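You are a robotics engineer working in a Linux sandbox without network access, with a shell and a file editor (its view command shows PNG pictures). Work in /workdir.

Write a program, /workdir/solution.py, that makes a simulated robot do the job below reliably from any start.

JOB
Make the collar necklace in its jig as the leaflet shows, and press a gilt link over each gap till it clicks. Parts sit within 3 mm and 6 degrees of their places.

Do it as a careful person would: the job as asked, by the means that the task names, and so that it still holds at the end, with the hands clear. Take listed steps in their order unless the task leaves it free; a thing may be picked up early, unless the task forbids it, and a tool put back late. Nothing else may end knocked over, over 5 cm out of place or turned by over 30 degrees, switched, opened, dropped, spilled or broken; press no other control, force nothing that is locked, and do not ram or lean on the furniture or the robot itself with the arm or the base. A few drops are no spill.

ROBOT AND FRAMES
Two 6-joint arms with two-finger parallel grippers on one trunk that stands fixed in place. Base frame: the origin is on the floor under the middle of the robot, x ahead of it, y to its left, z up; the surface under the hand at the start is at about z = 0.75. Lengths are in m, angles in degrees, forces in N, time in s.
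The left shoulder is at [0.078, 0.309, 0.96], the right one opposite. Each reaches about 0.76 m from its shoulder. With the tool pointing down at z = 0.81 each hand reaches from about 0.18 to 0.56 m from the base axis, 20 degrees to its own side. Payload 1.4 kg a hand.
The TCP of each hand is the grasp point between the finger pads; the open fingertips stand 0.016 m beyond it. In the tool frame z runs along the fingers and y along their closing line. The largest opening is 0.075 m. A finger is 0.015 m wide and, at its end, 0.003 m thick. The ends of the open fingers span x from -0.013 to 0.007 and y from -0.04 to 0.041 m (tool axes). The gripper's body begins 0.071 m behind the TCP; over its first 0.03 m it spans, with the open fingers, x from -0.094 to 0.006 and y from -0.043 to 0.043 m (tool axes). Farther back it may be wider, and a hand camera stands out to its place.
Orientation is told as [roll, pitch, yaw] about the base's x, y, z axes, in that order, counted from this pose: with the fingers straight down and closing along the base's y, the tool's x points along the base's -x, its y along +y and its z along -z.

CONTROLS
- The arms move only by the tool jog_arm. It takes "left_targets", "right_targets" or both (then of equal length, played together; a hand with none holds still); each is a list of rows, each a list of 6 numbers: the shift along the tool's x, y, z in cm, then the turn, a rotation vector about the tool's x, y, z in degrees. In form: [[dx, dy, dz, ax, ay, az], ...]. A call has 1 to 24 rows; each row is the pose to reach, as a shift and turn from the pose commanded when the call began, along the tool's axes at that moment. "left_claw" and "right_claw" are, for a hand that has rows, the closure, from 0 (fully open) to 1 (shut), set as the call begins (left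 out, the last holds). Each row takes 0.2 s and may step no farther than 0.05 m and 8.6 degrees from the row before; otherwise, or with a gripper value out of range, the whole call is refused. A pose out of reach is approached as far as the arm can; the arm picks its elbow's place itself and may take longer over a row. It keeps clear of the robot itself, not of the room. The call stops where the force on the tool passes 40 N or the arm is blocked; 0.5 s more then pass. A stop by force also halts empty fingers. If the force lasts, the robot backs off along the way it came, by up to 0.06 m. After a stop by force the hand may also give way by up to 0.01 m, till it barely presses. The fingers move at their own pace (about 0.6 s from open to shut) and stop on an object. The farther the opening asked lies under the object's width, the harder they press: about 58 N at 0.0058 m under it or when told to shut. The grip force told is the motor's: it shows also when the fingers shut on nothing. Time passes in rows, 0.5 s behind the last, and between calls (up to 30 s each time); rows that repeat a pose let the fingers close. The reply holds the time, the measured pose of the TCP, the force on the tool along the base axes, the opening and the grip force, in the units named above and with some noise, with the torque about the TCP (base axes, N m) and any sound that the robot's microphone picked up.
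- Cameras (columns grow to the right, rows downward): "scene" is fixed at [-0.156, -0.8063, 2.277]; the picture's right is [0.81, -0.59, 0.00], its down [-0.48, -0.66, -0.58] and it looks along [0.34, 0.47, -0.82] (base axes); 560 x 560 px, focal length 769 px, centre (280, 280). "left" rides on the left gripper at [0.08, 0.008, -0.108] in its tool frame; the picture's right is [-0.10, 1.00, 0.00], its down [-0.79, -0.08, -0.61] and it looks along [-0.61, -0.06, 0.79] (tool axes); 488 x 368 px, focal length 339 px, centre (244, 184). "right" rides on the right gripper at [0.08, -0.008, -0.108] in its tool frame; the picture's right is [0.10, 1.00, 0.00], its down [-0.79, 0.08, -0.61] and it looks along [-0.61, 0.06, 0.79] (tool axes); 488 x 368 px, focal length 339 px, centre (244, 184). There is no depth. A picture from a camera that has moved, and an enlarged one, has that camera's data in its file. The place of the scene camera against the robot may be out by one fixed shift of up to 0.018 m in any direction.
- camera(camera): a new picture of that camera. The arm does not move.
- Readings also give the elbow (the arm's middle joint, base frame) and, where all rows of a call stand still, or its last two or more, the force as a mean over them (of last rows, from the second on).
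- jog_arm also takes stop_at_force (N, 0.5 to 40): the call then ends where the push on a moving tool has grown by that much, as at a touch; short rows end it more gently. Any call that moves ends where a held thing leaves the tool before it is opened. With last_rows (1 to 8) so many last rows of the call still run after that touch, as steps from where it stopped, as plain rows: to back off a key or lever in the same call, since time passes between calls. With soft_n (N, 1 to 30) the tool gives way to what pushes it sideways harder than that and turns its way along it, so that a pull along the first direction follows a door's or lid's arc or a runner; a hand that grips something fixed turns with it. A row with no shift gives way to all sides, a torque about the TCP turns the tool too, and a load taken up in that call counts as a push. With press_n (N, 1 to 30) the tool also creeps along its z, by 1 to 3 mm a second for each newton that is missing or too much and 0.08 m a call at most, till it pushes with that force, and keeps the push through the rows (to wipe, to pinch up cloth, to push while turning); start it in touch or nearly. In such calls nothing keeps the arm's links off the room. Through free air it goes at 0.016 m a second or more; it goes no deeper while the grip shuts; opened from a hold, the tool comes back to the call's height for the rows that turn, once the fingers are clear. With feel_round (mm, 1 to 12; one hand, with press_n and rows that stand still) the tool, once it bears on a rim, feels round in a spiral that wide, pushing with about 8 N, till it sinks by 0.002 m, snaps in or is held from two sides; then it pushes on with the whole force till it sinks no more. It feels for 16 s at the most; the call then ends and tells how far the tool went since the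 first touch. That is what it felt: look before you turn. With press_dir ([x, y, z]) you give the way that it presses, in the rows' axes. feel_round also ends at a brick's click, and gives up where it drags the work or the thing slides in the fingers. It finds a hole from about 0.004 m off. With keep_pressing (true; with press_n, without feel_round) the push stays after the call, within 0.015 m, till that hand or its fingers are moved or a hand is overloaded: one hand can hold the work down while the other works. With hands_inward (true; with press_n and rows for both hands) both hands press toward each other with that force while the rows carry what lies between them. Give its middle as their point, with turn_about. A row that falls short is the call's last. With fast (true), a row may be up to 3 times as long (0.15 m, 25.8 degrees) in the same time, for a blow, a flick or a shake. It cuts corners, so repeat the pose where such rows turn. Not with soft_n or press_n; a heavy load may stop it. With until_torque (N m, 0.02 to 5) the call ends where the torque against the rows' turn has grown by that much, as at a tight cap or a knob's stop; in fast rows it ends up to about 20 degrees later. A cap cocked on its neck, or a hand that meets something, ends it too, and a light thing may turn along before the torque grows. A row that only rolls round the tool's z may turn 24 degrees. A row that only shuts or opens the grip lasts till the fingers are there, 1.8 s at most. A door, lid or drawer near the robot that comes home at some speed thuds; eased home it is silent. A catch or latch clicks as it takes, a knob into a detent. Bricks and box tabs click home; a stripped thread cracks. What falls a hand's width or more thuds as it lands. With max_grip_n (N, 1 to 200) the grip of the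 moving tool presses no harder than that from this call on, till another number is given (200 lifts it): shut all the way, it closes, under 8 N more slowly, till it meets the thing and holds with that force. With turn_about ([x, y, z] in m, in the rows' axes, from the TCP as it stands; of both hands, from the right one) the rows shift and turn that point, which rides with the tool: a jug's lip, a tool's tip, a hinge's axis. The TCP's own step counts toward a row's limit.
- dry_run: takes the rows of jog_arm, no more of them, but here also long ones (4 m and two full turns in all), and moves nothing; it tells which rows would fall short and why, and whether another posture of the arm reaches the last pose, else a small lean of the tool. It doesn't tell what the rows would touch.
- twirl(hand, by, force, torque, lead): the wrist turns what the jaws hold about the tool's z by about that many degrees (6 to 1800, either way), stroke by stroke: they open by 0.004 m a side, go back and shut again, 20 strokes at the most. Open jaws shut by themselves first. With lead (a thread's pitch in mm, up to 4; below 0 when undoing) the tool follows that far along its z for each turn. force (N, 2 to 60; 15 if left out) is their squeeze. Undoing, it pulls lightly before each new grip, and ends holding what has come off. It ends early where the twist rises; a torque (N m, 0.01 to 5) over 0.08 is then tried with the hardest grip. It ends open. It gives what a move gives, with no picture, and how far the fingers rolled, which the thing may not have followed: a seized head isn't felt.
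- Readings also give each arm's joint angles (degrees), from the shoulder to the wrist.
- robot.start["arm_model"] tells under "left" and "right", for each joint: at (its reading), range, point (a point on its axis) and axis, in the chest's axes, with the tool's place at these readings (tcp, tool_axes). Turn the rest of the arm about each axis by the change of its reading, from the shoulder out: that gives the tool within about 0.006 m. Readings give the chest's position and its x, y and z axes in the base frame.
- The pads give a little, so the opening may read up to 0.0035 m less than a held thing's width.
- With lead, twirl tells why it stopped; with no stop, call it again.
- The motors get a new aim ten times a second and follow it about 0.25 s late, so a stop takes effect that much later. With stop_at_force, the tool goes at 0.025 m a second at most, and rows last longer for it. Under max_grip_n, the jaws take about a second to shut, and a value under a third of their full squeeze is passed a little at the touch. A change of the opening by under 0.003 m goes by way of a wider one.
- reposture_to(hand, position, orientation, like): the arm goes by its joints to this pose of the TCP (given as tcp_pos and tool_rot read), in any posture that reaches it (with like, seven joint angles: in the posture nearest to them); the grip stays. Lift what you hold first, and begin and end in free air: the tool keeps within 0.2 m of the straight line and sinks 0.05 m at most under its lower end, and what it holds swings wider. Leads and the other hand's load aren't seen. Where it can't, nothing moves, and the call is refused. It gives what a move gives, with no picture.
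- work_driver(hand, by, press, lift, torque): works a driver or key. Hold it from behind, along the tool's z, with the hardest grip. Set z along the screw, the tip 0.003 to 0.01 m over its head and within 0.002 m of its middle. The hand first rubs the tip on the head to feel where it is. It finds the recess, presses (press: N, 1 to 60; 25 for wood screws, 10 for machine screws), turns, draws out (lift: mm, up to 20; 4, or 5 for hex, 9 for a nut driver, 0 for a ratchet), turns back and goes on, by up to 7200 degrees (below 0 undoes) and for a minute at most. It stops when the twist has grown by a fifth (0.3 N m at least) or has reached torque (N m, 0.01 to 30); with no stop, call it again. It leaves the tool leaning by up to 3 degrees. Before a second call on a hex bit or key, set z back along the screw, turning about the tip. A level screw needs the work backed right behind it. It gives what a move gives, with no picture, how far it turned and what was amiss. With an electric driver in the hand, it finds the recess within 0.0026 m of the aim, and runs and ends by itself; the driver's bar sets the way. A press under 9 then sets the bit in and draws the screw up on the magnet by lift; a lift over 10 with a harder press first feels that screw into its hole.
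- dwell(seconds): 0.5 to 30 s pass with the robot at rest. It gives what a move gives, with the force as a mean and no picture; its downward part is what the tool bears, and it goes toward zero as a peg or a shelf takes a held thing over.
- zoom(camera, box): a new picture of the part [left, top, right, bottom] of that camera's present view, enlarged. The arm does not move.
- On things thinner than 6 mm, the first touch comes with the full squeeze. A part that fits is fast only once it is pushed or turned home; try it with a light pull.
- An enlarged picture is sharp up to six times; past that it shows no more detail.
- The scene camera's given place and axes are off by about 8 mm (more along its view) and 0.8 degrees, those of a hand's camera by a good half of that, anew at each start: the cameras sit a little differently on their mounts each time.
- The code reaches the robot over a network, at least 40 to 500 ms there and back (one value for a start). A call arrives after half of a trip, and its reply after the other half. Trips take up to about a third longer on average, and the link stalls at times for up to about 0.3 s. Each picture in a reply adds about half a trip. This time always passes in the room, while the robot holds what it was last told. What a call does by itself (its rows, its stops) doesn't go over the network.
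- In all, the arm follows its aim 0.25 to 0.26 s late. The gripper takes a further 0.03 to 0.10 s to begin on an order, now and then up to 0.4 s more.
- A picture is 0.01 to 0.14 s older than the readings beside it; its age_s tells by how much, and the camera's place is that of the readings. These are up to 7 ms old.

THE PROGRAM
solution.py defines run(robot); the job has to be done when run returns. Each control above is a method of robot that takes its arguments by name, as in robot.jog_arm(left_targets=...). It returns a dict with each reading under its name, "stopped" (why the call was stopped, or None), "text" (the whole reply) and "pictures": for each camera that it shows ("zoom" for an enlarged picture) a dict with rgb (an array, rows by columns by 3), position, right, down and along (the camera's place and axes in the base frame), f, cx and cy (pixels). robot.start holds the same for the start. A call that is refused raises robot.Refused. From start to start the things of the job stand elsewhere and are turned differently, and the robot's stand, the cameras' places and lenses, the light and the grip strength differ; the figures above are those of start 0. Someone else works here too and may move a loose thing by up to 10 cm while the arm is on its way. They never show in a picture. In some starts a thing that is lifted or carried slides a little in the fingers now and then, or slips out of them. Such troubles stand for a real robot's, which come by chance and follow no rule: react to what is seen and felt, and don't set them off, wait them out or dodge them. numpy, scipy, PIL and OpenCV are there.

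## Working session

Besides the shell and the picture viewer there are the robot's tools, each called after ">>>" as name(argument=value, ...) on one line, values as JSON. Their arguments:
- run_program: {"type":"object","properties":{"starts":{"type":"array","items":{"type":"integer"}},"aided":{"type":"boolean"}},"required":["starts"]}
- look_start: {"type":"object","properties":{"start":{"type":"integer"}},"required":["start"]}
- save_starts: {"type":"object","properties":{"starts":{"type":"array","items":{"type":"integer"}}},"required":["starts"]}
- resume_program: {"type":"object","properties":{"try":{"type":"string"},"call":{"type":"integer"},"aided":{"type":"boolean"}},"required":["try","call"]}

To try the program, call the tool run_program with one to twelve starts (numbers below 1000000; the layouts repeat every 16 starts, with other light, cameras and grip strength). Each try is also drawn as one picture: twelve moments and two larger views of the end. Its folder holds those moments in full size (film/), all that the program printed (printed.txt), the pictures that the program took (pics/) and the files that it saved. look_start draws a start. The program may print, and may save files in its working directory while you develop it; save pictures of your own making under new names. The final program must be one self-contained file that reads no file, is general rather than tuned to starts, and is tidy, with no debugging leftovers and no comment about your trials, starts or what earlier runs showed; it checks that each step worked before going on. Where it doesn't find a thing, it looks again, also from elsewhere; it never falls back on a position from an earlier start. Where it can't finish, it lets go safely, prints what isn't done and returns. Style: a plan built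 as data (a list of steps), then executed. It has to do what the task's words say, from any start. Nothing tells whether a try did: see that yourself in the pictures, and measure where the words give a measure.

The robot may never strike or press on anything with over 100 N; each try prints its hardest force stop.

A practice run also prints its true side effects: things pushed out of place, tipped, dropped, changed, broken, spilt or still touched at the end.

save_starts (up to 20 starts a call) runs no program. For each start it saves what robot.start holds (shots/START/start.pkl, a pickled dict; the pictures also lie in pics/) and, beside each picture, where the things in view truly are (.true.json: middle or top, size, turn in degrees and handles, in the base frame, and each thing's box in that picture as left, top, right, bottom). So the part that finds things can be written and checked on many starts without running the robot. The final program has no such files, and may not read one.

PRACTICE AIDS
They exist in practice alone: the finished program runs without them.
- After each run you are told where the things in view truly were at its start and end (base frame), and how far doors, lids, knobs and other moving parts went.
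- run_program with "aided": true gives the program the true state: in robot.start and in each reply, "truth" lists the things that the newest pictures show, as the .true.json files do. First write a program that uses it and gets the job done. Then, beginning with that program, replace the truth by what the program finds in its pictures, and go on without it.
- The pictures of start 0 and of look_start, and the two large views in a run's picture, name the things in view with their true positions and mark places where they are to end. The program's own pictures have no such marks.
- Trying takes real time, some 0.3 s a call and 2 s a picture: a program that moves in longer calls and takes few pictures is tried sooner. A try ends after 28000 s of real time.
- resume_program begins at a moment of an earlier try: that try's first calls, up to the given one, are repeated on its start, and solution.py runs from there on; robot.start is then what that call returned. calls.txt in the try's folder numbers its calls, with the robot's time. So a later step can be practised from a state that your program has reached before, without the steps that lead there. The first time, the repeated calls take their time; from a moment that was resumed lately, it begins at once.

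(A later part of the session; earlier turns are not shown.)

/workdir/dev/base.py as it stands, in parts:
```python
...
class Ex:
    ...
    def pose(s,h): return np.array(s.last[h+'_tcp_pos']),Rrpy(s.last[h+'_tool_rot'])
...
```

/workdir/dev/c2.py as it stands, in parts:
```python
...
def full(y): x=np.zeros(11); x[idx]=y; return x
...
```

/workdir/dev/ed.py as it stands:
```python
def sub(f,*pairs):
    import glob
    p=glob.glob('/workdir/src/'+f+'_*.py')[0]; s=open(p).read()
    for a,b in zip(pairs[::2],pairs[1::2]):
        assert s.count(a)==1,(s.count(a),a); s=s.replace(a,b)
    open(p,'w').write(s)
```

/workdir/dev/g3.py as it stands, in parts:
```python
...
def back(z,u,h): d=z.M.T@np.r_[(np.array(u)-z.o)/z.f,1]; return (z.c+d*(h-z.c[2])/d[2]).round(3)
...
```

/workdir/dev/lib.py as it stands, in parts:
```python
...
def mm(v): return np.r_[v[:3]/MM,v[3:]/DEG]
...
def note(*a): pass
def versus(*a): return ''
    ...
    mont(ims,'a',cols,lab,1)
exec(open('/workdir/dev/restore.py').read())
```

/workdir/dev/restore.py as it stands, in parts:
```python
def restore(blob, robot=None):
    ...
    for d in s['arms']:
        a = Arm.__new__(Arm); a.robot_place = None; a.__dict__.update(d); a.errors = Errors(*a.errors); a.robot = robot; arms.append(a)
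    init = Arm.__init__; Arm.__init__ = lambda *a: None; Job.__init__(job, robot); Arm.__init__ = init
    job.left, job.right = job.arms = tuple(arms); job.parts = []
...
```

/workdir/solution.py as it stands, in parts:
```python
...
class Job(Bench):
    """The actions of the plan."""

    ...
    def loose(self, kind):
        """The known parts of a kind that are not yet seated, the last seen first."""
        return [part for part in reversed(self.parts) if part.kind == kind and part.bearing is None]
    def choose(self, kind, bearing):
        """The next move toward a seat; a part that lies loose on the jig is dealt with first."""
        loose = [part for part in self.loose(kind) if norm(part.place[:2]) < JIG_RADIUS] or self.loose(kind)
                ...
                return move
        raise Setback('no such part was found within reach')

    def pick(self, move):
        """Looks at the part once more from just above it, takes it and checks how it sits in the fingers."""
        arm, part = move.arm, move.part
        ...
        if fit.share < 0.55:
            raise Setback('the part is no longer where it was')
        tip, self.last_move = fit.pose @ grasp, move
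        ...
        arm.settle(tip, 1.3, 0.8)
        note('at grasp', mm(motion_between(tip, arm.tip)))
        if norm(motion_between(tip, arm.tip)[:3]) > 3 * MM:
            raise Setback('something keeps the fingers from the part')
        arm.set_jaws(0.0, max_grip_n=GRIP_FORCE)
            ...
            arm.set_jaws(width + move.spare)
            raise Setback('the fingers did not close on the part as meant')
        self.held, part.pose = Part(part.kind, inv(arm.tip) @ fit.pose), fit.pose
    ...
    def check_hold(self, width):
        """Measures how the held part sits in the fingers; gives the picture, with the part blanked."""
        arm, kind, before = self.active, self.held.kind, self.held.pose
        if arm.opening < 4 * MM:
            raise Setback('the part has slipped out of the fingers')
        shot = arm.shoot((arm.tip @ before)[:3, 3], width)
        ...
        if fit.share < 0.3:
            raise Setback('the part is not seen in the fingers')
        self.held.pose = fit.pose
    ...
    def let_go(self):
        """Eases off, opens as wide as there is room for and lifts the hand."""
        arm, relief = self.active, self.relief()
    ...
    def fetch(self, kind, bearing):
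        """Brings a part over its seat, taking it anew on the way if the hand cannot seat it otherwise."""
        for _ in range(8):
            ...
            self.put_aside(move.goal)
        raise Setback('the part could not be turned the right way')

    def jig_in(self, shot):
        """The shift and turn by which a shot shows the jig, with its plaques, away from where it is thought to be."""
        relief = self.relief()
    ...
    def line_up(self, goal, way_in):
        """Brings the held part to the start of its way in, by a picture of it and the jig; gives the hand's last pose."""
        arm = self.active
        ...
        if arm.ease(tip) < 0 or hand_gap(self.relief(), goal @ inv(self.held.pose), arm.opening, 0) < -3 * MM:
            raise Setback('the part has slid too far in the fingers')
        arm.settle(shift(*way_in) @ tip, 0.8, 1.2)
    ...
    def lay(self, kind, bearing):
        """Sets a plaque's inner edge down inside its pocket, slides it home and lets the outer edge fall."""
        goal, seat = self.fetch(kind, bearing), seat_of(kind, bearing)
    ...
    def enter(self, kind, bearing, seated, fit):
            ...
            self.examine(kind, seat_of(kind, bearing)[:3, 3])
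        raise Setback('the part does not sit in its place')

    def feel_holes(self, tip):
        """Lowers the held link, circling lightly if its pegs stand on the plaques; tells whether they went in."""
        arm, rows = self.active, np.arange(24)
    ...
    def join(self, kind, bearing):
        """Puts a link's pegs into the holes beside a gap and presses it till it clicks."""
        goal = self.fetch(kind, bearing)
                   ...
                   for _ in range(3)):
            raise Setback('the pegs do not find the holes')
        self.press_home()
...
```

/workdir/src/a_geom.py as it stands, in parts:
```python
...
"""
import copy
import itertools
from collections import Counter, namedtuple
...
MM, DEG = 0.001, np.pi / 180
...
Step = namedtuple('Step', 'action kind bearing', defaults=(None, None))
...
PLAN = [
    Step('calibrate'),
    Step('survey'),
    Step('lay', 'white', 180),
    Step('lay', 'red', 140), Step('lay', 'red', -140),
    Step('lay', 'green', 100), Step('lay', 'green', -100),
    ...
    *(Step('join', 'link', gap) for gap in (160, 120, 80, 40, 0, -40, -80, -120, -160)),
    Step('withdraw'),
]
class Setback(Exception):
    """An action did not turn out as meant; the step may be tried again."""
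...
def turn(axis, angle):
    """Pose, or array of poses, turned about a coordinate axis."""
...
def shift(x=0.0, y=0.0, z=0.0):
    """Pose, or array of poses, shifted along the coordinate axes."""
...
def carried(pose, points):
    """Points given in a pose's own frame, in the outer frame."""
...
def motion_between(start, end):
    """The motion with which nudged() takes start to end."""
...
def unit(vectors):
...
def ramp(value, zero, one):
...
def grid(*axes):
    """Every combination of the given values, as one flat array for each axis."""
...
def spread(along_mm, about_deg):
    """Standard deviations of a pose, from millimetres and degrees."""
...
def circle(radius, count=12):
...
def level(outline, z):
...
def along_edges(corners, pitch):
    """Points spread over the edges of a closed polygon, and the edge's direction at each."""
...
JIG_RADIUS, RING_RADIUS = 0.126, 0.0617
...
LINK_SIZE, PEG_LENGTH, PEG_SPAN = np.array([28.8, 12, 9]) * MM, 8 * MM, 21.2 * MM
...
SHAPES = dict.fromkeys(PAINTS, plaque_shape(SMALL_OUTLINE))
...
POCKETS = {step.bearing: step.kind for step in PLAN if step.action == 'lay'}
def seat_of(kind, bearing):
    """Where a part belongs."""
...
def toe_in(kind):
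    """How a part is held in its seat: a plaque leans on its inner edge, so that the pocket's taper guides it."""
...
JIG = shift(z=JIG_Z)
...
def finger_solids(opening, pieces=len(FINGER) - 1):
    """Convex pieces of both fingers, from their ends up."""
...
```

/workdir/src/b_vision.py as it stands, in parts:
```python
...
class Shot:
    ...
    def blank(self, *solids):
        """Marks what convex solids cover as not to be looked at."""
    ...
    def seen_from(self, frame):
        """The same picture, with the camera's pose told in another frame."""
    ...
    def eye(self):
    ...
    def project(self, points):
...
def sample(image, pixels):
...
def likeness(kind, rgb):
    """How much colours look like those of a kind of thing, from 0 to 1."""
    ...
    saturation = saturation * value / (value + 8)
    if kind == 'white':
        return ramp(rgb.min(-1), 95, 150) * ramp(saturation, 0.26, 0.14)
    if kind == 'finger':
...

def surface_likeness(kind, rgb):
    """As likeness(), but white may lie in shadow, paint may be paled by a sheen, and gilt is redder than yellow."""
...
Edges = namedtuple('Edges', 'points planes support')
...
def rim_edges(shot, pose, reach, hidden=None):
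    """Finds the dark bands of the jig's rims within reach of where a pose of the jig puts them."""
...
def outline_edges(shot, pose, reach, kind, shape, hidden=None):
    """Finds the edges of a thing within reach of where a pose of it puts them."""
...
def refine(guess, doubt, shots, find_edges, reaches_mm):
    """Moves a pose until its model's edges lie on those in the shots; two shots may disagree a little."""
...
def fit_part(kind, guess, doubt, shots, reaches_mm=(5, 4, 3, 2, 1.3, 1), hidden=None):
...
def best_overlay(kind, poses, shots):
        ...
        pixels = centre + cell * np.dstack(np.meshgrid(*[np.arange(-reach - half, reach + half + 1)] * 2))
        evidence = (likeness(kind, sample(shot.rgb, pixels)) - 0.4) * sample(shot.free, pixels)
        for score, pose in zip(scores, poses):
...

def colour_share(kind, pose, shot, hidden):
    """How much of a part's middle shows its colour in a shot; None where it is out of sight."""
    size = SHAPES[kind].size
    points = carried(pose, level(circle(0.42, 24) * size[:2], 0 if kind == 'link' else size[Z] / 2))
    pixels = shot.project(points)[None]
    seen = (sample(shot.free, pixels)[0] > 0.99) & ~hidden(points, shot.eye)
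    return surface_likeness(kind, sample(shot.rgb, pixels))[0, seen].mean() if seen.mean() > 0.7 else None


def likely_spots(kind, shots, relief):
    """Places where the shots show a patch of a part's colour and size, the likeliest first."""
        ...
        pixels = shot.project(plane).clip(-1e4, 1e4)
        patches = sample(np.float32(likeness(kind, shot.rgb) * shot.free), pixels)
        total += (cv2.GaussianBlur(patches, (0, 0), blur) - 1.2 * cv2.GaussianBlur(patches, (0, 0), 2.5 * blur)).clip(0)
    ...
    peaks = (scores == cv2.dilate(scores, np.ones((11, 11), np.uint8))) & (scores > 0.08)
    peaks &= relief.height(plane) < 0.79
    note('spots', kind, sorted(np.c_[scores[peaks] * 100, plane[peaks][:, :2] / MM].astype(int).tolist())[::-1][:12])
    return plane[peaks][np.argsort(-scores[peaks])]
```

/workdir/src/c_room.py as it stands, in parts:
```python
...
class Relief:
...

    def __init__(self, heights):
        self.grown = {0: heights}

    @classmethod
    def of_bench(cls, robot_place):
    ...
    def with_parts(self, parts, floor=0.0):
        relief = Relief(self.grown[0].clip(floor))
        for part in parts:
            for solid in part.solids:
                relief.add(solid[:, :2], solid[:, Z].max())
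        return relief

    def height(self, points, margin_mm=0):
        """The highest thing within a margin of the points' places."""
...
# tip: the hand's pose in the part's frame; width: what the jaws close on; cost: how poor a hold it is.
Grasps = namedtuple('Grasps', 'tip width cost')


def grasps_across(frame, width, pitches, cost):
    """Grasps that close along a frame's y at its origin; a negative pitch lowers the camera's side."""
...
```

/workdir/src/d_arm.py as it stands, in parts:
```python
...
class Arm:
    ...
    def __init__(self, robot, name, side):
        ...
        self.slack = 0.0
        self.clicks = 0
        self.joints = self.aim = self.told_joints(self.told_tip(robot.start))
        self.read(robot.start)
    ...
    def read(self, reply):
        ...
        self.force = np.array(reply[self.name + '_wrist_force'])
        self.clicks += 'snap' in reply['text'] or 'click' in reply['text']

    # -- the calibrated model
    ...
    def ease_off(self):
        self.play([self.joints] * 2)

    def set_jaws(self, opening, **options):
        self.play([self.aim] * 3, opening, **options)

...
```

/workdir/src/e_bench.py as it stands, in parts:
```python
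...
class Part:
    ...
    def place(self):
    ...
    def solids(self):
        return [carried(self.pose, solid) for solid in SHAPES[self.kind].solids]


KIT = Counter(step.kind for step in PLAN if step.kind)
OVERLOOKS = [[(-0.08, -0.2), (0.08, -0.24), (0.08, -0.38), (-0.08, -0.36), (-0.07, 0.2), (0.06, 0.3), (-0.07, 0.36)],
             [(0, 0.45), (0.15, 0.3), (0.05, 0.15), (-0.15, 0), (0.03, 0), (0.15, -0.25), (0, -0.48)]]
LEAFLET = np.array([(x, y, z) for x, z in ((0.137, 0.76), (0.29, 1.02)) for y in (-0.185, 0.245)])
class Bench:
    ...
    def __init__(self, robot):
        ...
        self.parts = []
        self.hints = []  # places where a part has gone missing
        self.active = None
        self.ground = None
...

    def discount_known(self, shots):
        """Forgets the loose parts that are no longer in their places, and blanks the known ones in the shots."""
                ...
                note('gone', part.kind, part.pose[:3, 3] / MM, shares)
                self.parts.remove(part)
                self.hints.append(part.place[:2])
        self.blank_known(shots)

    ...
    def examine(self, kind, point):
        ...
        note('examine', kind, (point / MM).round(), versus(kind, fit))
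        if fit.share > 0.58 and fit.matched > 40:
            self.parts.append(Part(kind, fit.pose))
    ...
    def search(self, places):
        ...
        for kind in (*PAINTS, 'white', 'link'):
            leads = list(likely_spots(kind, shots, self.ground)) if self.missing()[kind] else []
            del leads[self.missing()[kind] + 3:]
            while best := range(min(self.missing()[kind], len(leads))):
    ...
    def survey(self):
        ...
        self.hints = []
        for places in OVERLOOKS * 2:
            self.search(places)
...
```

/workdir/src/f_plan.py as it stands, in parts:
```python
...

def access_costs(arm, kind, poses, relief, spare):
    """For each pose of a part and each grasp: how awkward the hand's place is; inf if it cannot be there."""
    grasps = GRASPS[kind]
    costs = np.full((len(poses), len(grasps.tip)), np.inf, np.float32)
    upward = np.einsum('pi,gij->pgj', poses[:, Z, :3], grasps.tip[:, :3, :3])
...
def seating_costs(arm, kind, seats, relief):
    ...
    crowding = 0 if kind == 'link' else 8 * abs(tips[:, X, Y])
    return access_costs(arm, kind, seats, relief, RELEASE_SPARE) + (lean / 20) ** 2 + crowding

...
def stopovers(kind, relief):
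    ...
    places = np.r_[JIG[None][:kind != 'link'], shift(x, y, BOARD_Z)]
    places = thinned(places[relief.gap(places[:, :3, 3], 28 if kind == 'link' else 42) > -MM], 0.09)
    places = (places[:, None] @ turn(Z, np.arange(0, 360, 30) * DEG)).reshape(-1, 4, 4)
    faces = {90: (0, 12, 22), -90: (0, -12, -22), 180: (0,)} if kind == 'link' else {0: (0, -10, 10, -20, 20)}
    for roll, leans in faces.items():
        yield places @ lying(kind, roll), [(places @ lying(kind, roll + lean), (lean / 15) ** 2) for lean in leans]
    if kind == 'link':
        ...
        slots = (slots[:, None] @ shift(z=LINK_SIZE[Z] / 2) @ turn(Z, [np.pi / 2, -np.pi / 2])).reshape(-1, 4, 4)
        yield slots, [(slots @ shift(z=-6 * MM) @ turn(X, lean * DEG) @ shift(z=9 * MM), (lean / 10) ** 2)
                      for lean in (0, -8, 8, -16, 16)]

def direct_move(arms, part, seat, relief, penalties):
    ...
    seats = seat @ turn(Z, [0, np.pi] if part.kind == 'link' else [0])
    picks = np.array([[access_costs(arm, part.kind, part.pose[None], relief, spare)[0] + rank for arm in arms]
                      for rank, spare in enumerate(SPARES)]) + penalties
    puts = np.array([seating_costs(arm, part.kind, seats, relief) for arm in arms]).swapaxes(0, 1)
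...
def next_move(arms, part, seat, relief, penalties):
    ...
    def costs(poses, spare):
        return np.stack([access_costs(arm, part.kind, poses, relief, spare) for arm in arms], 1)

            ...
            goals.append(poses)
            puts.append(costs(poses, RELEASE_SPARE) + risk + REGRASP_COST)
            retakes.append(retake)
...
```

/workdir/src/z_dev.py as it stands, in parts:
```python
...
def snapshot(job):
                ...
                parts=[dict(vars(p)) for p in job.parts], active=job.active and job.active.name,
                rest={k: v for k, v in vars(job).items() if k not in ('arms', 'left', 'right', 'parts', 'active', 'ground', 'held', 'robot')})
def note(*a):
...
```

```bash
cd /workdir/dev; cat > /tmp/e.py <<'E'
import sys; sys.path.insert(0,'/workdir/dev')
from ed import sub
import glob
def between(f,a,b):
    s=open(glob.glob(f'/workdir/src/{f}_*.py')[0]).read(); i=s.index(a); return s[i:s.index(b,i) if b else None]

sub('a','''    Step('survey'),
    *(Step(''','''    Step('inspect'),
    Step('survey'),
    *(Step(''','''    Step('withdraw'),''','''    Step('secure'),
    Step('withdraw'),''')

sub('b',between('b','def colour_share(','def likely_spots('),'''def colour_share(kind, pose, shot, hidden):
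    """How much of a part's middle shows its colour, give or take a little; None where it is out of sight."""
    size = SHAPES[kind].size
    points = carried(pose, level(circle(0.38, 24) * size[:2], 0 if kind == 'link' else size[Z] / 2))
    pixels = shot.project(points + level(np.r_[[(0, 0)], circle(3 * MM, 6), circle(6 * MM)], 0)[:, None])
    seen = (sample(shot.free, pixels).min(0) > 0.99) & ~hidden(points, shot.eye)
    return surface_likeness(kind, sample(shot.rgb, pixels))[:, seen].mean(1).max() if seen.mean() > 0.7 else None


''','''def likely_spots(kind, shots, relief):''','''def likely_spots(kind, shots, relief, hints):''',
'''np.float32(likeness(kind, shot.rgb) * shot.free)''','''np.float32(patch_likeness(kind, shot.rgb) * shot.free)''',
'''    peaks &= relief.height(plane) < 0.79
''','''    peaks &= (relief.height(plane) < 0.79) & (plane[..., X] > xs[1])
    for hint in hints:
        scores += 0.2 * ramp(norm(plane[..., :2] - hint, axis=2), 0.1, 0.02)
''','''evidence = (likeness(kind,''','''evidence = (patch_likeness(kind,''',
between('b','def surface_likeness(',"    if kind == 'white':\n        return np.sqrt"),'''def patch_likeness(kind, rgb):
    """As likeness(), but gilt has to be redder than yellow paint."""
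    redness = (rgb[..., 0] - rgb[..., 1]) / (np.ptp(rgb, axis=-1) + 1)
    return likeness(kind, rgb) * (ramp(redness, 0.03, 0.2).clip(0.35) if kind == 'link' else 1)


def surface_likeness(kind, rgb):
    """As likeness(), but gilt may gleam, white may lie in shadow and paint may be paled by a sheen."""
    if kind == 'link':
        gleam = ramp(rgb[..., 1], 150, 190) * ramp(rgb @ [-2, 3, -1], 12, 30) * ramp(rgb @ [1, -1, 0], -15, -3)
        return np.maximum(patch_likeness(kind, rgb), 0.5 * gleam)
''')

sub('c',between('c','def grasps_across(',None),'''PAD_SPOTS = np.array([(0, 3, 0), (3.5, 2, 0.1), (-3, 2, 0.1), (2, 3.5, 0), (4, 1, 1)])  # x and depth in mm, cost


def grasps_across(frame, width, pitches, cost, spots=PAD_SPOTS):
    """Grasps that close along a frame's y at its origin; a negative pitch lowers the camera's side."""
    flip, pitch, spot = grid((0, np.pi), pitches, range(len(spots)))
    across, depth, extra = spots[spot].T
    tips = frame @ turn(Z, flip) @ turn(Y, np.pi + pitch * DEG) @ shift(-across * MM, 0, depth * MM)
    return Grasps(tips, np.full(len(tips), width), cost + extra)


def reaching_to(height, grasps):
    """The grasps, raised or lowered till the fingers end at a height of the part."""
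    lowest = carried(grasps.tip, HAND_CORNERS[1:3])[..., Z].min(1)
    return grasps._replace(tip=shift(z=height - lowest) @ grasps.tip)


def between_pegs(grasps):
    """The grasps, shifted along the link till the finger passes midway between its pegs."""
    outline = carried(grasps.tip, along_edges(finger_solids(0)[0][[0, 2, 6, 4]], 0.5 * MM)[0])
    passing = np.ma.masked_where(abs(outline[..., Y]) > 2.5 * MM, outline[..., X])
    return grasps._replace(tip=shift(-(passing.min(1) + passing.max(1)).filled(0) / 2) @ grasps.tip)


def together(families):
    return Grasps(*(np.concatenate(column) for column in zip(*families)))


def grasps_of(kind):
    shape, pitches = SHAPES[kind], np.arange(-70, 51, 5)
    if kind == 'link':
        round_about, either_side = np.arange(-180, 180, 5), turn(X, [np.pi / 2, -np.pi / 2])
        return together([grasps_across(turn(Z, np.pi / 2), shape.size[X], round_about, 0),
                         grasps_across(np.eye(4), shape.size[Y], round_about[::2], 2),
                         *(between_pegs(grasps_across(side, shape.size[Z], pitches[4:17], 3, PAD_SPOTS[:2]))
                           for side in either_side)])
    corner = shape.top[shape.top[:, X].argmax()]
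    return together([*(reaching_to(z * MM, grasps_across(shift(x * MM), shape.size[Y], pitches, abs(x) / 10 + 2 * z,
                                                         PAD_SPOTS[:1])) for x in (0, -7, 7) for z in (0, 1.5)),
                     grasps_across(shift(0, corner[Y], MM) @ turn(Z, np.pi / 2), shape.size[X], pitches[::2], 3)])


GRASPS = {kind: grasps_of(kind) for kind in SHAPES}
# Poses of the shut hand with its leading corner just over the middle of a link's back.
TAMPS = together([grasps_across(shift(z=LINK_SIZE[Z] / 2 + 3 * MM) @ turn(Z, yaw * DEG), 0.0, [pitch], -pitch / 5,
                                np.array([(5.5, 0, 0)])) for yaw in range(0, 180, 15) for pitch in range(-45, -4, 5)])


''','''    def __init__(self, heights):
        self.grown = {0: heights}
''','''    def __init__(self, heights):
        self.grown = {0: heights}
        self.loose = []  # the places of the parts that a touch would upset
''','''        for part in parts:
            for solid''','''        for part in parts:
            if part.bearing is None:
                relief.loose.append(part.place)
            for solid''','''Grasps = namedtuple('Grasps', 'tip width cost')


''','''Grasps = namedtuple('Grasps', 'tip width cost')
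''')

sub('d','''        self.clicks = 0
''','''        self.clicks = self.pops = 0  # how often a link was heard to go home, and to come out again
''','''        self.clicks += 'snap' in reply['text'] or 'click' in reply['text']
''','''        heard = reply['text'].partition('heard')[2].split('\\n')[0]
        self.clicks += heard.count('snap') + heard.count('click')
        self.pops += heard.count('pop')
''','''        self.play([self.joints] * 2)
''','''        """Takes back a push slowly, so that the arm does not spring up."""
        self.play(self.joints + np.outer(np.linspace(0.92, 0, 9) ** 2, self.aim - self.joints))
''','self.play([self.aim] * 3, opening','self.play([self.joints] * 3, opening')

sub('e','fit.matched > 40','fit.matched > 62','''            leads = list(likely_spots(kind, shots, self.ground)) if self.missing()[kind] else []
''','''            leads = likely_spots(kind, shots, self.ground, self.hints) if self.missing()[kind] else []
            leads = [lead for lead in leads if not any(part.covers(lead) for part in self.parts if part.bearing is None)]
''','''        return [carried(self.pose, solid) for solid in SHAPES[self.kind].solids]
''','''        return [carried(self.pose, solid) for solid in SHAPES[self.kind].solids]

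    def covers(self, point):
        outline = cv2.convexHull(np.float32(self.solids[0][:, :2] / MM))
        return cv2.pointPolygonTest(outline, tuple(point[:2] / MM), True) > -6
''')

sub('f','def access_costs(arm, kind, poses','def access_costs(arm, grasps, poses','''    grasps = GRASPS[kind]
    costs = np.full''','''    costs = np.full''','access_costs(arm, kind, seats','access_costs(arm, GRASPS[kind], seats',
'''    picks = np.array([[access_costs(arm, part.kind, part.pose[None], relief, spare)[0] + rank for arm in arms]
''','''    picks = np.array([[access_costs(arm, GRASPS[part.kind], part.pose[None], relief, spare)[0] + rank for arm in arms]
''','access_costs(arm, part.kind, poses','access_costs(arm, GRASPS[part.kind], poses',
'''    places = thinned(places[relief.gap(places[:, :3, 3], 28 if kind == 'link' else 42) > -MM], 0.09)
''','''    room = 28 if kind == 'link' else 42

    def crowding(poses):
        distances = norm(poses[:, None, :3, 3] - np.reshape(relief.loose, (-1, 3)), axis=2).min(1, initial=1)
        return 4 * ramp(distances / MM, room + 35, room + 10)

    places = places[relief.gap(places[:, :3, 3], room) > -MM]
    places = thinned(places[np.argsort(crowding(places) > 1, kind='stable')], 0.09)
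''','''[(places @ lying(kind, roll + lean), (lean / 15) ** 2) for lean in leans]''','''[(places @ lying(kind, roll + lean), (lean / 15) ** 2 + crowding(places))
                                           for lean in leans]''','''(lean / 10) ** 2)
''','''(lean / 10) ** 2 + crowding(slots))
''','+ risk + REGRASP_COST','+ risk[:, None, None] + REGRASP_COST')
E
python3 /tmp/e.py && cat > ../src/g_job.py <<'E'
# ------------------------------------------------------------------------------------ doing the work

GRIP_FORCE = 25
TRIES = 8


class Job(Bench):
    """The actions of the plan."""

    def __init__(self, robot):
        super().__init__(robot)
        self.troubles = (Setback, robot.Refused, ValueError, cv2.error)
        self.held = None  # the part in the active hand, with its pose in the tip's frame
        self.last_move = None
        self.penalties = {kind: np.zeros((2, len(grasps.tip))) for kind, grasps in GRASPS.items()}

    def loose(self, kind):
        """The known parts of a kind that are not yet seated, the last seen first."""
        return [part for part in reversed(self.parts) if part.kind == kind and part.bearing is None]

    def seated(self, bearing):
        return next((part for part in self.parts if part.bearing == bearing), None)

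    @property
    def clicks(self):
        return sum(arm.clicks for arm in self.arms)

    @property
    def fast_links(self):
        return self.clicks - sum(arm.pops for arm in self.arms)

    # -- taking and putting down

    def choose(self, kind, bearing):
        """The next move toward a seat; a part that lies loose on the jig is dealt with first."""
        goal = seat_of(kind, bearing) @ toe_in(kind)

        def plan(planner, part):
            return planner(self.arms, part, goal, self.relief(part), self.penalties[kind])

        for part in sorted(self.loose(kind), key=lambda p: (norm(p.place[:2]) > JIG_RADIUS, plan(direct_move, p)[0].cost)):
            move = plan(next_move, part)
            if np.isfinite(move.cost):
                note('MOVE', kind, bearing, describe(move))
                return move
        for part in self.loose(kind):
            self.forget(part)
        raise Setback('no such part was found within reach')

    def pick(self, move):
        """Looks at the part once more from just above it, takes it and checks how it sits in the fingers."""
        arm, part = move.arm, move.part
        grasp, width, _ = (column[move.grasp] for column in GRASPS[part.kind])
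        closing = (part.pose @ grasp)[:3, Y]
        up = unit(np.eye(3)[Z] - closing * closing[Z])
        self.take_turn(arm)
        arm.travel(arm.joints_for(shift(*up * HOVER) @ part.pose @ grasp), self.airspace(), width + move.spare)
        shot = arm.shoot(part.place, 0.12)
        self.forget(part)
        self.discount_known([shot])
        fit = fit_part(part.kind, part.pose, spread((3, 3, 1), (0.3, 0.3, 3)), [shot], hidden=self.relief().hides)
        note('hover', mm(motion_between(part.pose, fit.pose)), versus(part.kind, fit))
        tip, self.last_move = fit.pose @ grasp, move
        if fit.share < 0.55:
            raise Setback('the part is no longer where it was')
        arm.settle(shift(*up * 0.012) @ tip, move.spare / MM / 6, 3, tries=4)
        arm.settle(tip, 1.3, 0.8)
        note('at grasp', mm(motion_between(tip, arm.tip)))
        if norm(motion_between(tip, arm.tip)[:3]) > 3 * MM:
            raise Setback('something keeps the fingers from the part')
        arm.set_jaws(0.0, max_grip_n=GRIP_FORCE)
        note('gripped', round(arm.opening / MM, 1), mm(motion_between(tip, arm.tip)))
        if abs(arm.opening - width) > 4.5 * MM:
            arm.set_jaws(width + move.spare)
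            raise Setback('the fingers did not close on the part as meant')
        self.held, part.pose = Part(part.kind, inv(arm.tip) @ fit.pose), fit.pose
        self.held.pose[Y, 3] = inv(grasp)[Y, 3]
        arm.slide(shift(*up * HOVER) @ tip, 8 * MM)
        self.check_hold(0.1)

    def check_hold(self, width):
        """Measures how the held part sits in the fingers; gives the picture, with the part blanked."""
        arm, kind, before = self.active, self.held.kind, self.held.pose
        if arm.opening < 4 * MM:
            raise Setback('the part has slipped out of the fingers')
        shot = arm.shoot((arm.tip @ before)[:3, 3], width)
        views = [shot.seen_from(shot.tip)]
        fit = fit_part(kind, before, spread((1, 0.5, 1), (1, 2, 1)), views, (2.5, 2, 1.3, 1))
        for enough, turns in ((0.85, [0, -15, 15]), (0.5, [-35, 35])):
            if fit.share < enough:  # it may have slid, or turned between the pads
                slid = max((fit_part(kind, guess, spread((3, 0.5, 3), (1, 5, 1)), views, (7, 5, 3, 2, 1.3, 1))
                            for guess in turn(Y, np.array(turns) * DEG) @ before),
                           key=lambda f: f.matched * (1 - 0.3 * norm(motion_between(before, f.pose)[3:])))
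                fit = slid if slid.matched > fit.matched and slid.share > fit.share + 0.13 else fit
        note('hold', mm(motion_between(before, fit.pose)), versus(kind, fit._replace(pose=shot.tip @ fit.pose)))
        if fit.share < 0.3:
            raise Setback('the part is not seen in the fingers')
        self.held.pose = fit.pose
        shot.blank(*Part(kind, shot.tip @ fit.pose).solids)
        return shot

    def tip_for(self, goal):
        """The hand's pose that puts the held part at a goal, if the way it now sits in the fingers allows one."""
        arm, relief, tip = self.active, self.relief(), goal @ inv(self.held.pose)
        if arm.ease(tip) < 0 or min(hand_gap(relief, tip, arm.opening, 0), arm.body_gap(relief, tip)) < -2.5 * MM:
            raise Setback('the part has slid too far in the fingers')
        return tip

    def carry_over(self, tip):
        arm = self.active
        arm.travel(arm.joints_for(shift(z=HOVER) @ tip), self.airspace(), load=np.vstack(self.held.solids))

    def let_go(self):
        """Eases off, opens as wide as there is room for and lifts the hand."""
        arm, relief = self.active, self.relief()
        arm.ease_off()
        roomy = hand_gap(relief, shift(z=MM) @ arm.tip, arm.opening + SPARES[0], 1) > 0
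        arm.set_jaws(arm.opening + (SPARES[0] if roomy else RELEASE_SPARE))
        self.held = None
        self.hints.append(arm.tip[:2, 3])
        arm.rise(HOVER)

    def put_aside(self, goal):
        """Puts the held part down with the hand turned as planned, and sees how it has come to lie."""
        arm, meant = self.active, Part(self.held.kind, goal)
        planned = goal @ GRASPS[meant.kind].tip[self.last_move.grasp]
        self.carry_over(planned)
        with contextlib.suppress(Setback):
            self.check_hold(0.1)
        actual = Part(meant.kind, planned @ self.held.pose)
        tip = shift(*(meant.place - actual.place)[:2], meant.bottom - actual.bottom) @ planned
        arm.settle(shift(z=7 * MM) @ tip, 0.8, 1.5)
        arm.slide(shift(z=-MM) @ tip, 2 * MM)
        self.let_go()
        self.examine(meant.kind, meant.place)

    def fetch(self, kind, bearing):
        """Brings a part over its seat, taking it anew on the way if the hand cannot seat it otherwise."""
        for _ in range(8):
            if self.missing() and self.hints:
                self.search([self.hints[-1] + offset for offset in circle(0.05, 3)])
            if not self.loose(kind):
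                self.survey()
            self.hints = []
            move = self.choose(kind, bearing)
            self.pick(move)
            if move.final:
                self.carry_over(self.tip_for(move.goal))
                return move.goal
            self.put_aside(move.goal)
        raise Setback('the part could not be turned the right way')

    # -- seating

    def jig_in(self, shot):
        """The shift and turn by which a shot shows the jig, with its plaques, away from where it is thought to be."""
        relief, plaques = self.relief(), [part for part in self.parts if part.bearing in POCKETS]

        def find_edges(shot, pose, reach):
            def hidden(test):
                return lambda points, eye: test(carried(JIG @ inv(pose), points), eye)

            found = [rim_edges(shot, pose, reach, hidden(relief.hides))]
            for part in plaques:
                local = inv(JIG) @ part.pose
                edges = outline_edges(shot, pose @ local, reach, part.kind, SHAPES[part.kind],
                                      hidden(relief.hides_in_pocket))
                found.append(edges._replace(points=carried(local, edges.points)))
            return Edges(*(np.concatenate(column) for column in zip(*found)))

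        fit = refine(JIG, spread((2, 2, 1), (0.2, 0.2, 0.5)), [shot], find_edges, (5, 3, 2, 1.2, 1))
        note('jig', mm(motion_between(JIG, fit.pose)), round(fit.matched), fit.in_sight)
        return fit.pose @ inv(JIG)

    def jig_views(self, point, width=0.22):
        return [shot.seen_from(self.jig_in(shot)) for shot in self.close_ups(point, width)]

    def line_up(self, goal, way_in):
        """Brings the held part to the start of its way in, by a picture of it and the jig; gives the hand's last pose."""
        arm = self.active
        arm.slide(shift(*way_in[:2], HOVER) @ goal @ inv(self.held.pose))
        tip = self.jig_in(self.check_hold(0.18)) @ self.tip_for(goal)
        arm.settle(shift(*way_in) @ tip, 0.8, 1.2)
        note('over', mm(motion_between(shift(*way_in) @ tip, arm.tip)))
        return tip

    def sits(self, kind, bearing, shots):
        """Whether shots show a part in its seat, and the fit that says so."""
        seat, corners = seat_of(kind, bearing), SHAPES[kind].solids[0]
        fit = fit_part(kind, seat, spread(3, 5), shots, hidden=self.relief(self.seated(bearing)).hides_in_pocket)
        note('SEAT', mm(motion_between(np.eye(4), inv(seat) @ fit.pose)), versus(kind, fit))
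        out_by = norm(carried(fit.pose, corners) - carried(seat, corners), axis=1).max()
        return fit.share > 0.5 and out_by < (3.5 if kind == 'link' else 2.2) * MM, fit

    def confirm_seat(self, kind, bearing):
        """Looks from two sides at the part that was let go at a seat, and notes where it is."""
        seat = seat_of(kind, bearing)
        sits, fit = self.sits(kind, bearing, self.jig_views(seat[:3, 3]))
        if sits:
            self.parts.append(Part(kind, seat, bearing))
            return
        if fit.share > 0.7:
            self.parts.append(Part(kind, fit.pose))
        else:
            self.examine(kind, seat[:3, 3])
        raise Setback('the part does not sit in its place')

    def lay(self, kind, bearing):
        """Sets a plaque's inner edge down inside its pocket, slides it home and lets the outer edge fall."""
        goal, seat = self.fetch(kind, bearing), seat_of(kind, bearing)
        arm, sideways, outward = self.active, seat[:3, X], seat[:3, Y]
        tip = self.line_up(goal, 4 * MM * outward + [0, 0, 5 * MM])
        arm.slide(shift(*4 * MM * outward[:2], -2.5 * MM) @ tip, 2 * MM)
        note('down', mm(motion_between(shift(*4 * MM * outward) @ tip, arm.tip)))
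        shove = np.outer([0, 0, 0.2, 0.2, -0.2, -0.2, 0, 0], sideways) - np.outer([0, 0.3, 0.7, 1, 1, 1, 1, 1], outward)
        for newtons in (1.9, 3.2):
            if (tip - arm.tip)[:3, 3] @ outward < MM:
                arm.push(tip, newtons * (shove - [0, 0, 0.6]))
        self.let_go()
        self.confirm_seat(kind, bearing)

    def inspect(self):
        """Looks over all the plaques, and lays anew any that has left its pocket."""
        shots = self.jig_views(JIG[:3, 3], 0.3)
        for bearing, kind in POCKETS.items():
            if self.seated(bearing) and not self.sits(kind, bearing, shots)[0]:
                self.forget(self.seated(bearing))
                self.confirm_seat(kind, bearing)
            if not self.seated(bearing):
                self.lay(kind, bearing)

    def feel_holes(self, tip):
        """Lowers the held link, circling lightly if its pegs stand on the plaques; tells whether they went in."""
        arm, rows = self.active, np.arange(24)
        arm.slide(shift(z=3 * MM) @ tip, 1.5 * MM)
        note('down', mm(motion_between(tip, arm.tip)))
        if arm.tip[Z, 3] - tip[Z, 3] > 4 * MM:
            sway = np.interp(rows, (0, 12, 22), (0.1, 0.7, 0))
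            arm.push(shift(z=6 * MM) @ tip, np.c_[sway * np.cos(rows), sway * np.sin(rows), -0.7 - 0.04 * rows])
        return arm.tip[Z, 3] - tip[Z, 3] < 4 * MM

    def press_home(self, clicks):
        """Presses down, harder each time, until more than so many clicks have been heard."""
        arm, start = self.active, self.active.tip
        for depth in (0.02, 0.035):
            if self.clicks == clicks:
                arm.slide(shift(z=-depth) @ start, 4 * MM)
                note('pressed', mm(motion_between(start, arm.tip)), arm.force)

    def tamp(self, bearing):
        """Presses with the shut fingers on a link that sits in its holes."""
        seat = seat_of('link', bearing)
        costs = np.array([access_costs(arm, TAMPS, seat[None], self.relief(), 0)[0] for arm in self.arms])
        if not np.isfinite(costs.min()):
            raise Setback('neither hand can press on the link')
        which, way = np.unravel_index(costs.argmin(), costs.shape)
        arm, tip = self.arms[which], seat @ TAMPS.tip[way]
        note('tamp', bearing, arm.name, costs.min())
        self.take_turn(arm)
        arm.travel(arm.joints_for(shift(z=0.02) @ tip), self.airspace(), 0.0)
        arm.settle(self.jig_in(arm.shoot(seat[:3, 3], 0.18)) @ tip, 0.9, 1.5)
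        self.press_home(self.clicks)
        arm.ease_off()
        arm.rise(HOVER)

    def join(self, kind, bearing):
        """Puts a link's pegs into the holes beside a gap and presses it till it clicks."""
        if self.seated(bearing):
            return
        goal, clicks, fast = self.fetch(kind, bearing), self.clicks, self.fast_links
        ahead = unit(self.active.tip[:2, X])  # the way in which the camera judges worst
        for offset in np.array([0, -1.5, 1.5]) * MM:
            tip = self.line_up(shift(*offset * ahead) @ goal, (0, 0, PEG_LENGTH + 2 * MM))
            if self.feel_holes(tip) or self.clicks > clicks:
                break
        else:
            raise Setback('the pegs do not find the holes')
        self.press_home(clicks)
        self.let_go()
        if self.fast_links > fast:
            self.parts.append(Part(kind, seat_of(kind, bearing), bearing))
            return
        self.confirm_seat(kind, bearing)
        for _ in range(2):
            if self.fast_links <= fast:
                self.tamp(bearing)
        if self.clicks == clicks:
            self.forget(self.seated(bearing))
            self.examine(kind, goal[:3, 3])
            raise Setback('the link does not click')

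    def secure(self):
        """Presses the links again, one after the other, as long as one has been heard to come out."""
        gaps = [step.bearing for step in PLAN if step.action == 'join']
        for gap in gaps:
            if self.fast_links < len(gaps):
                self.tamp(gap)
        if self.fast_links < len(gaps):
            raise Setback('a link has come out and does not click again')

    def withdraw(self):
        self.take_turn(None)

    # -- setbacks

    def recover(self):
        """Empties the hand after a setback; a part that is still held goes back to where it came from."""
        arm, move = self.active, self.last_move
        if self.held:
            arm.ease_off()
            if arm.opening > 4 * MM:
                self.put_aside(move.part.pose)
            else:
                self.held = None
                self.hints.append(arm.tip[:2, 3])
        if move:
            tips = GRASPS[move.part.kind].tip
            alike = norm((tips - tips[move.grasp])[:, :3, :3], axis=(1, 2)) < 0.15
            self.penalties[move.part.kind][self.arms.index(move.arm), alike] += 1
        self.last_move = None

    def carry_out(self, step):
        """Tries a step until it has worked; tells whether it has."""
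        for _ in range(TRIES):
            try:
                self.recover()
                getattr(self, step.action)(*(value for value in step[1:] if value is not None))
                self.last_move = None
                return True
            except self.troubles as trouble:
                note('SETBACK', *step, trouble, '' if isinstance(trouble, Setback) else traceback.format_exc())
                print(f'{in_words(step)}: {trouble}')
        return False


def in_words(step):
    return ' '.join(str(value) for value in step if value is not None)


def run(robot):
    job = Job(robot)
    for index, step in enumerate(PLAN):
        note(job, step)
        if not job.carry_out(step):
            print('Not done:', '; '.join(in_words(undone) for undone in PLAN[index:-1]))
            job.carry_out(PLAN[-1])
            return
    print('Done: nine plaques lie in their pockets and nine links have clicked.')
E
python3 - <<'E'
import sys; sys.path.insert(0,'/workdir/dev')
from ed import sub
sub('a','import copy\n','import contextlib\nimport copy\n')
sub('e','''                self.parts.remove(part)
                self.hints.append(part.place[:2])
''','''                self.forget(part)
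''','''    def discount_known(self, shots):''','''    def forget(self, part):
        self.parts.remove(part)
        self.hints.append(part.place[:2])

    def discount_known(self, shots):''','''        self.hints = []
        for places in''','''        for places in''')
p='/workdir/dev/restore.py'; s=open(p).read()
s=s.replace("Job.__init__(job, robot)","Job.__init__(job, robot or type('R',(),{'Refused':KeyError}))").replace("a.robot_place = None;","a.robot_place = None; a.pops = 0;"); open(p,'w').write(s)
sub('z',"'held', 'robot')","'held', 'robot', 'troubles', 'last_move')")
E
python3 t41.py; python3 -c "
from lib import *
print({k:len(g.tip) for k,g in GRASPS.items()},len(TAMPS.tip))
g=GRASPS['link']; m=g.width==LINK_SIZE[Z]
o=carried(g.tip[m], along_edges(finger_solids(0)[0][[0, 2, 6, 4]], 0.2 * MM)[0])
print((np.hypot(abs(o[...,0])-PEG_SPAN/2,o[...,1]).min(1)/MM-1.9).round(1)[:26])
print(finger_solids(0)[0][[0,2,6,4]]/MM)
"
```

```text
017_0 117 blue [  1.3   1.2   1.1 -18.6   2.1   0.4]
017_1 229 link [ 1.8 13.1  1.1 15.1  1.5 12.9]
017_4 222 yellow [ 3.4 -5.4  3.2 -5.2  3.  -4.9]
75 0.1 [[ 0.3  0.6  0.8  5.9  1.7  1.2]
 [ 0.6  2.2  2.2 18.3  3.3 10. ]]
43 -0.3 [[0.3 0.2 0.6 0.3 1.  0.7]
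 [0.7 0.5 1.1 1.9 1.9 1.2]]
{'red': 430, 'green': 430, 'blue': 430, 'yellow': 430, 'white': 430, 'link': 1184} 216
[ 0.8  3.1  0.9  3.3  1.   3.2  1.3  2.8  1.6  2.8  1.8  2.7  1.8  2.7  1.7  2.5  1.4  2.1  0.9  1.5  0.3  0.8 -0.3  0.  -1.2 -0.9]
[[ -5.5  -0.2  -0. ]
 [  6.   -0.2  -0. ]
 [  6.   -0.2 -25. ]
 [-30.5  -0.2 -25. ]]
```

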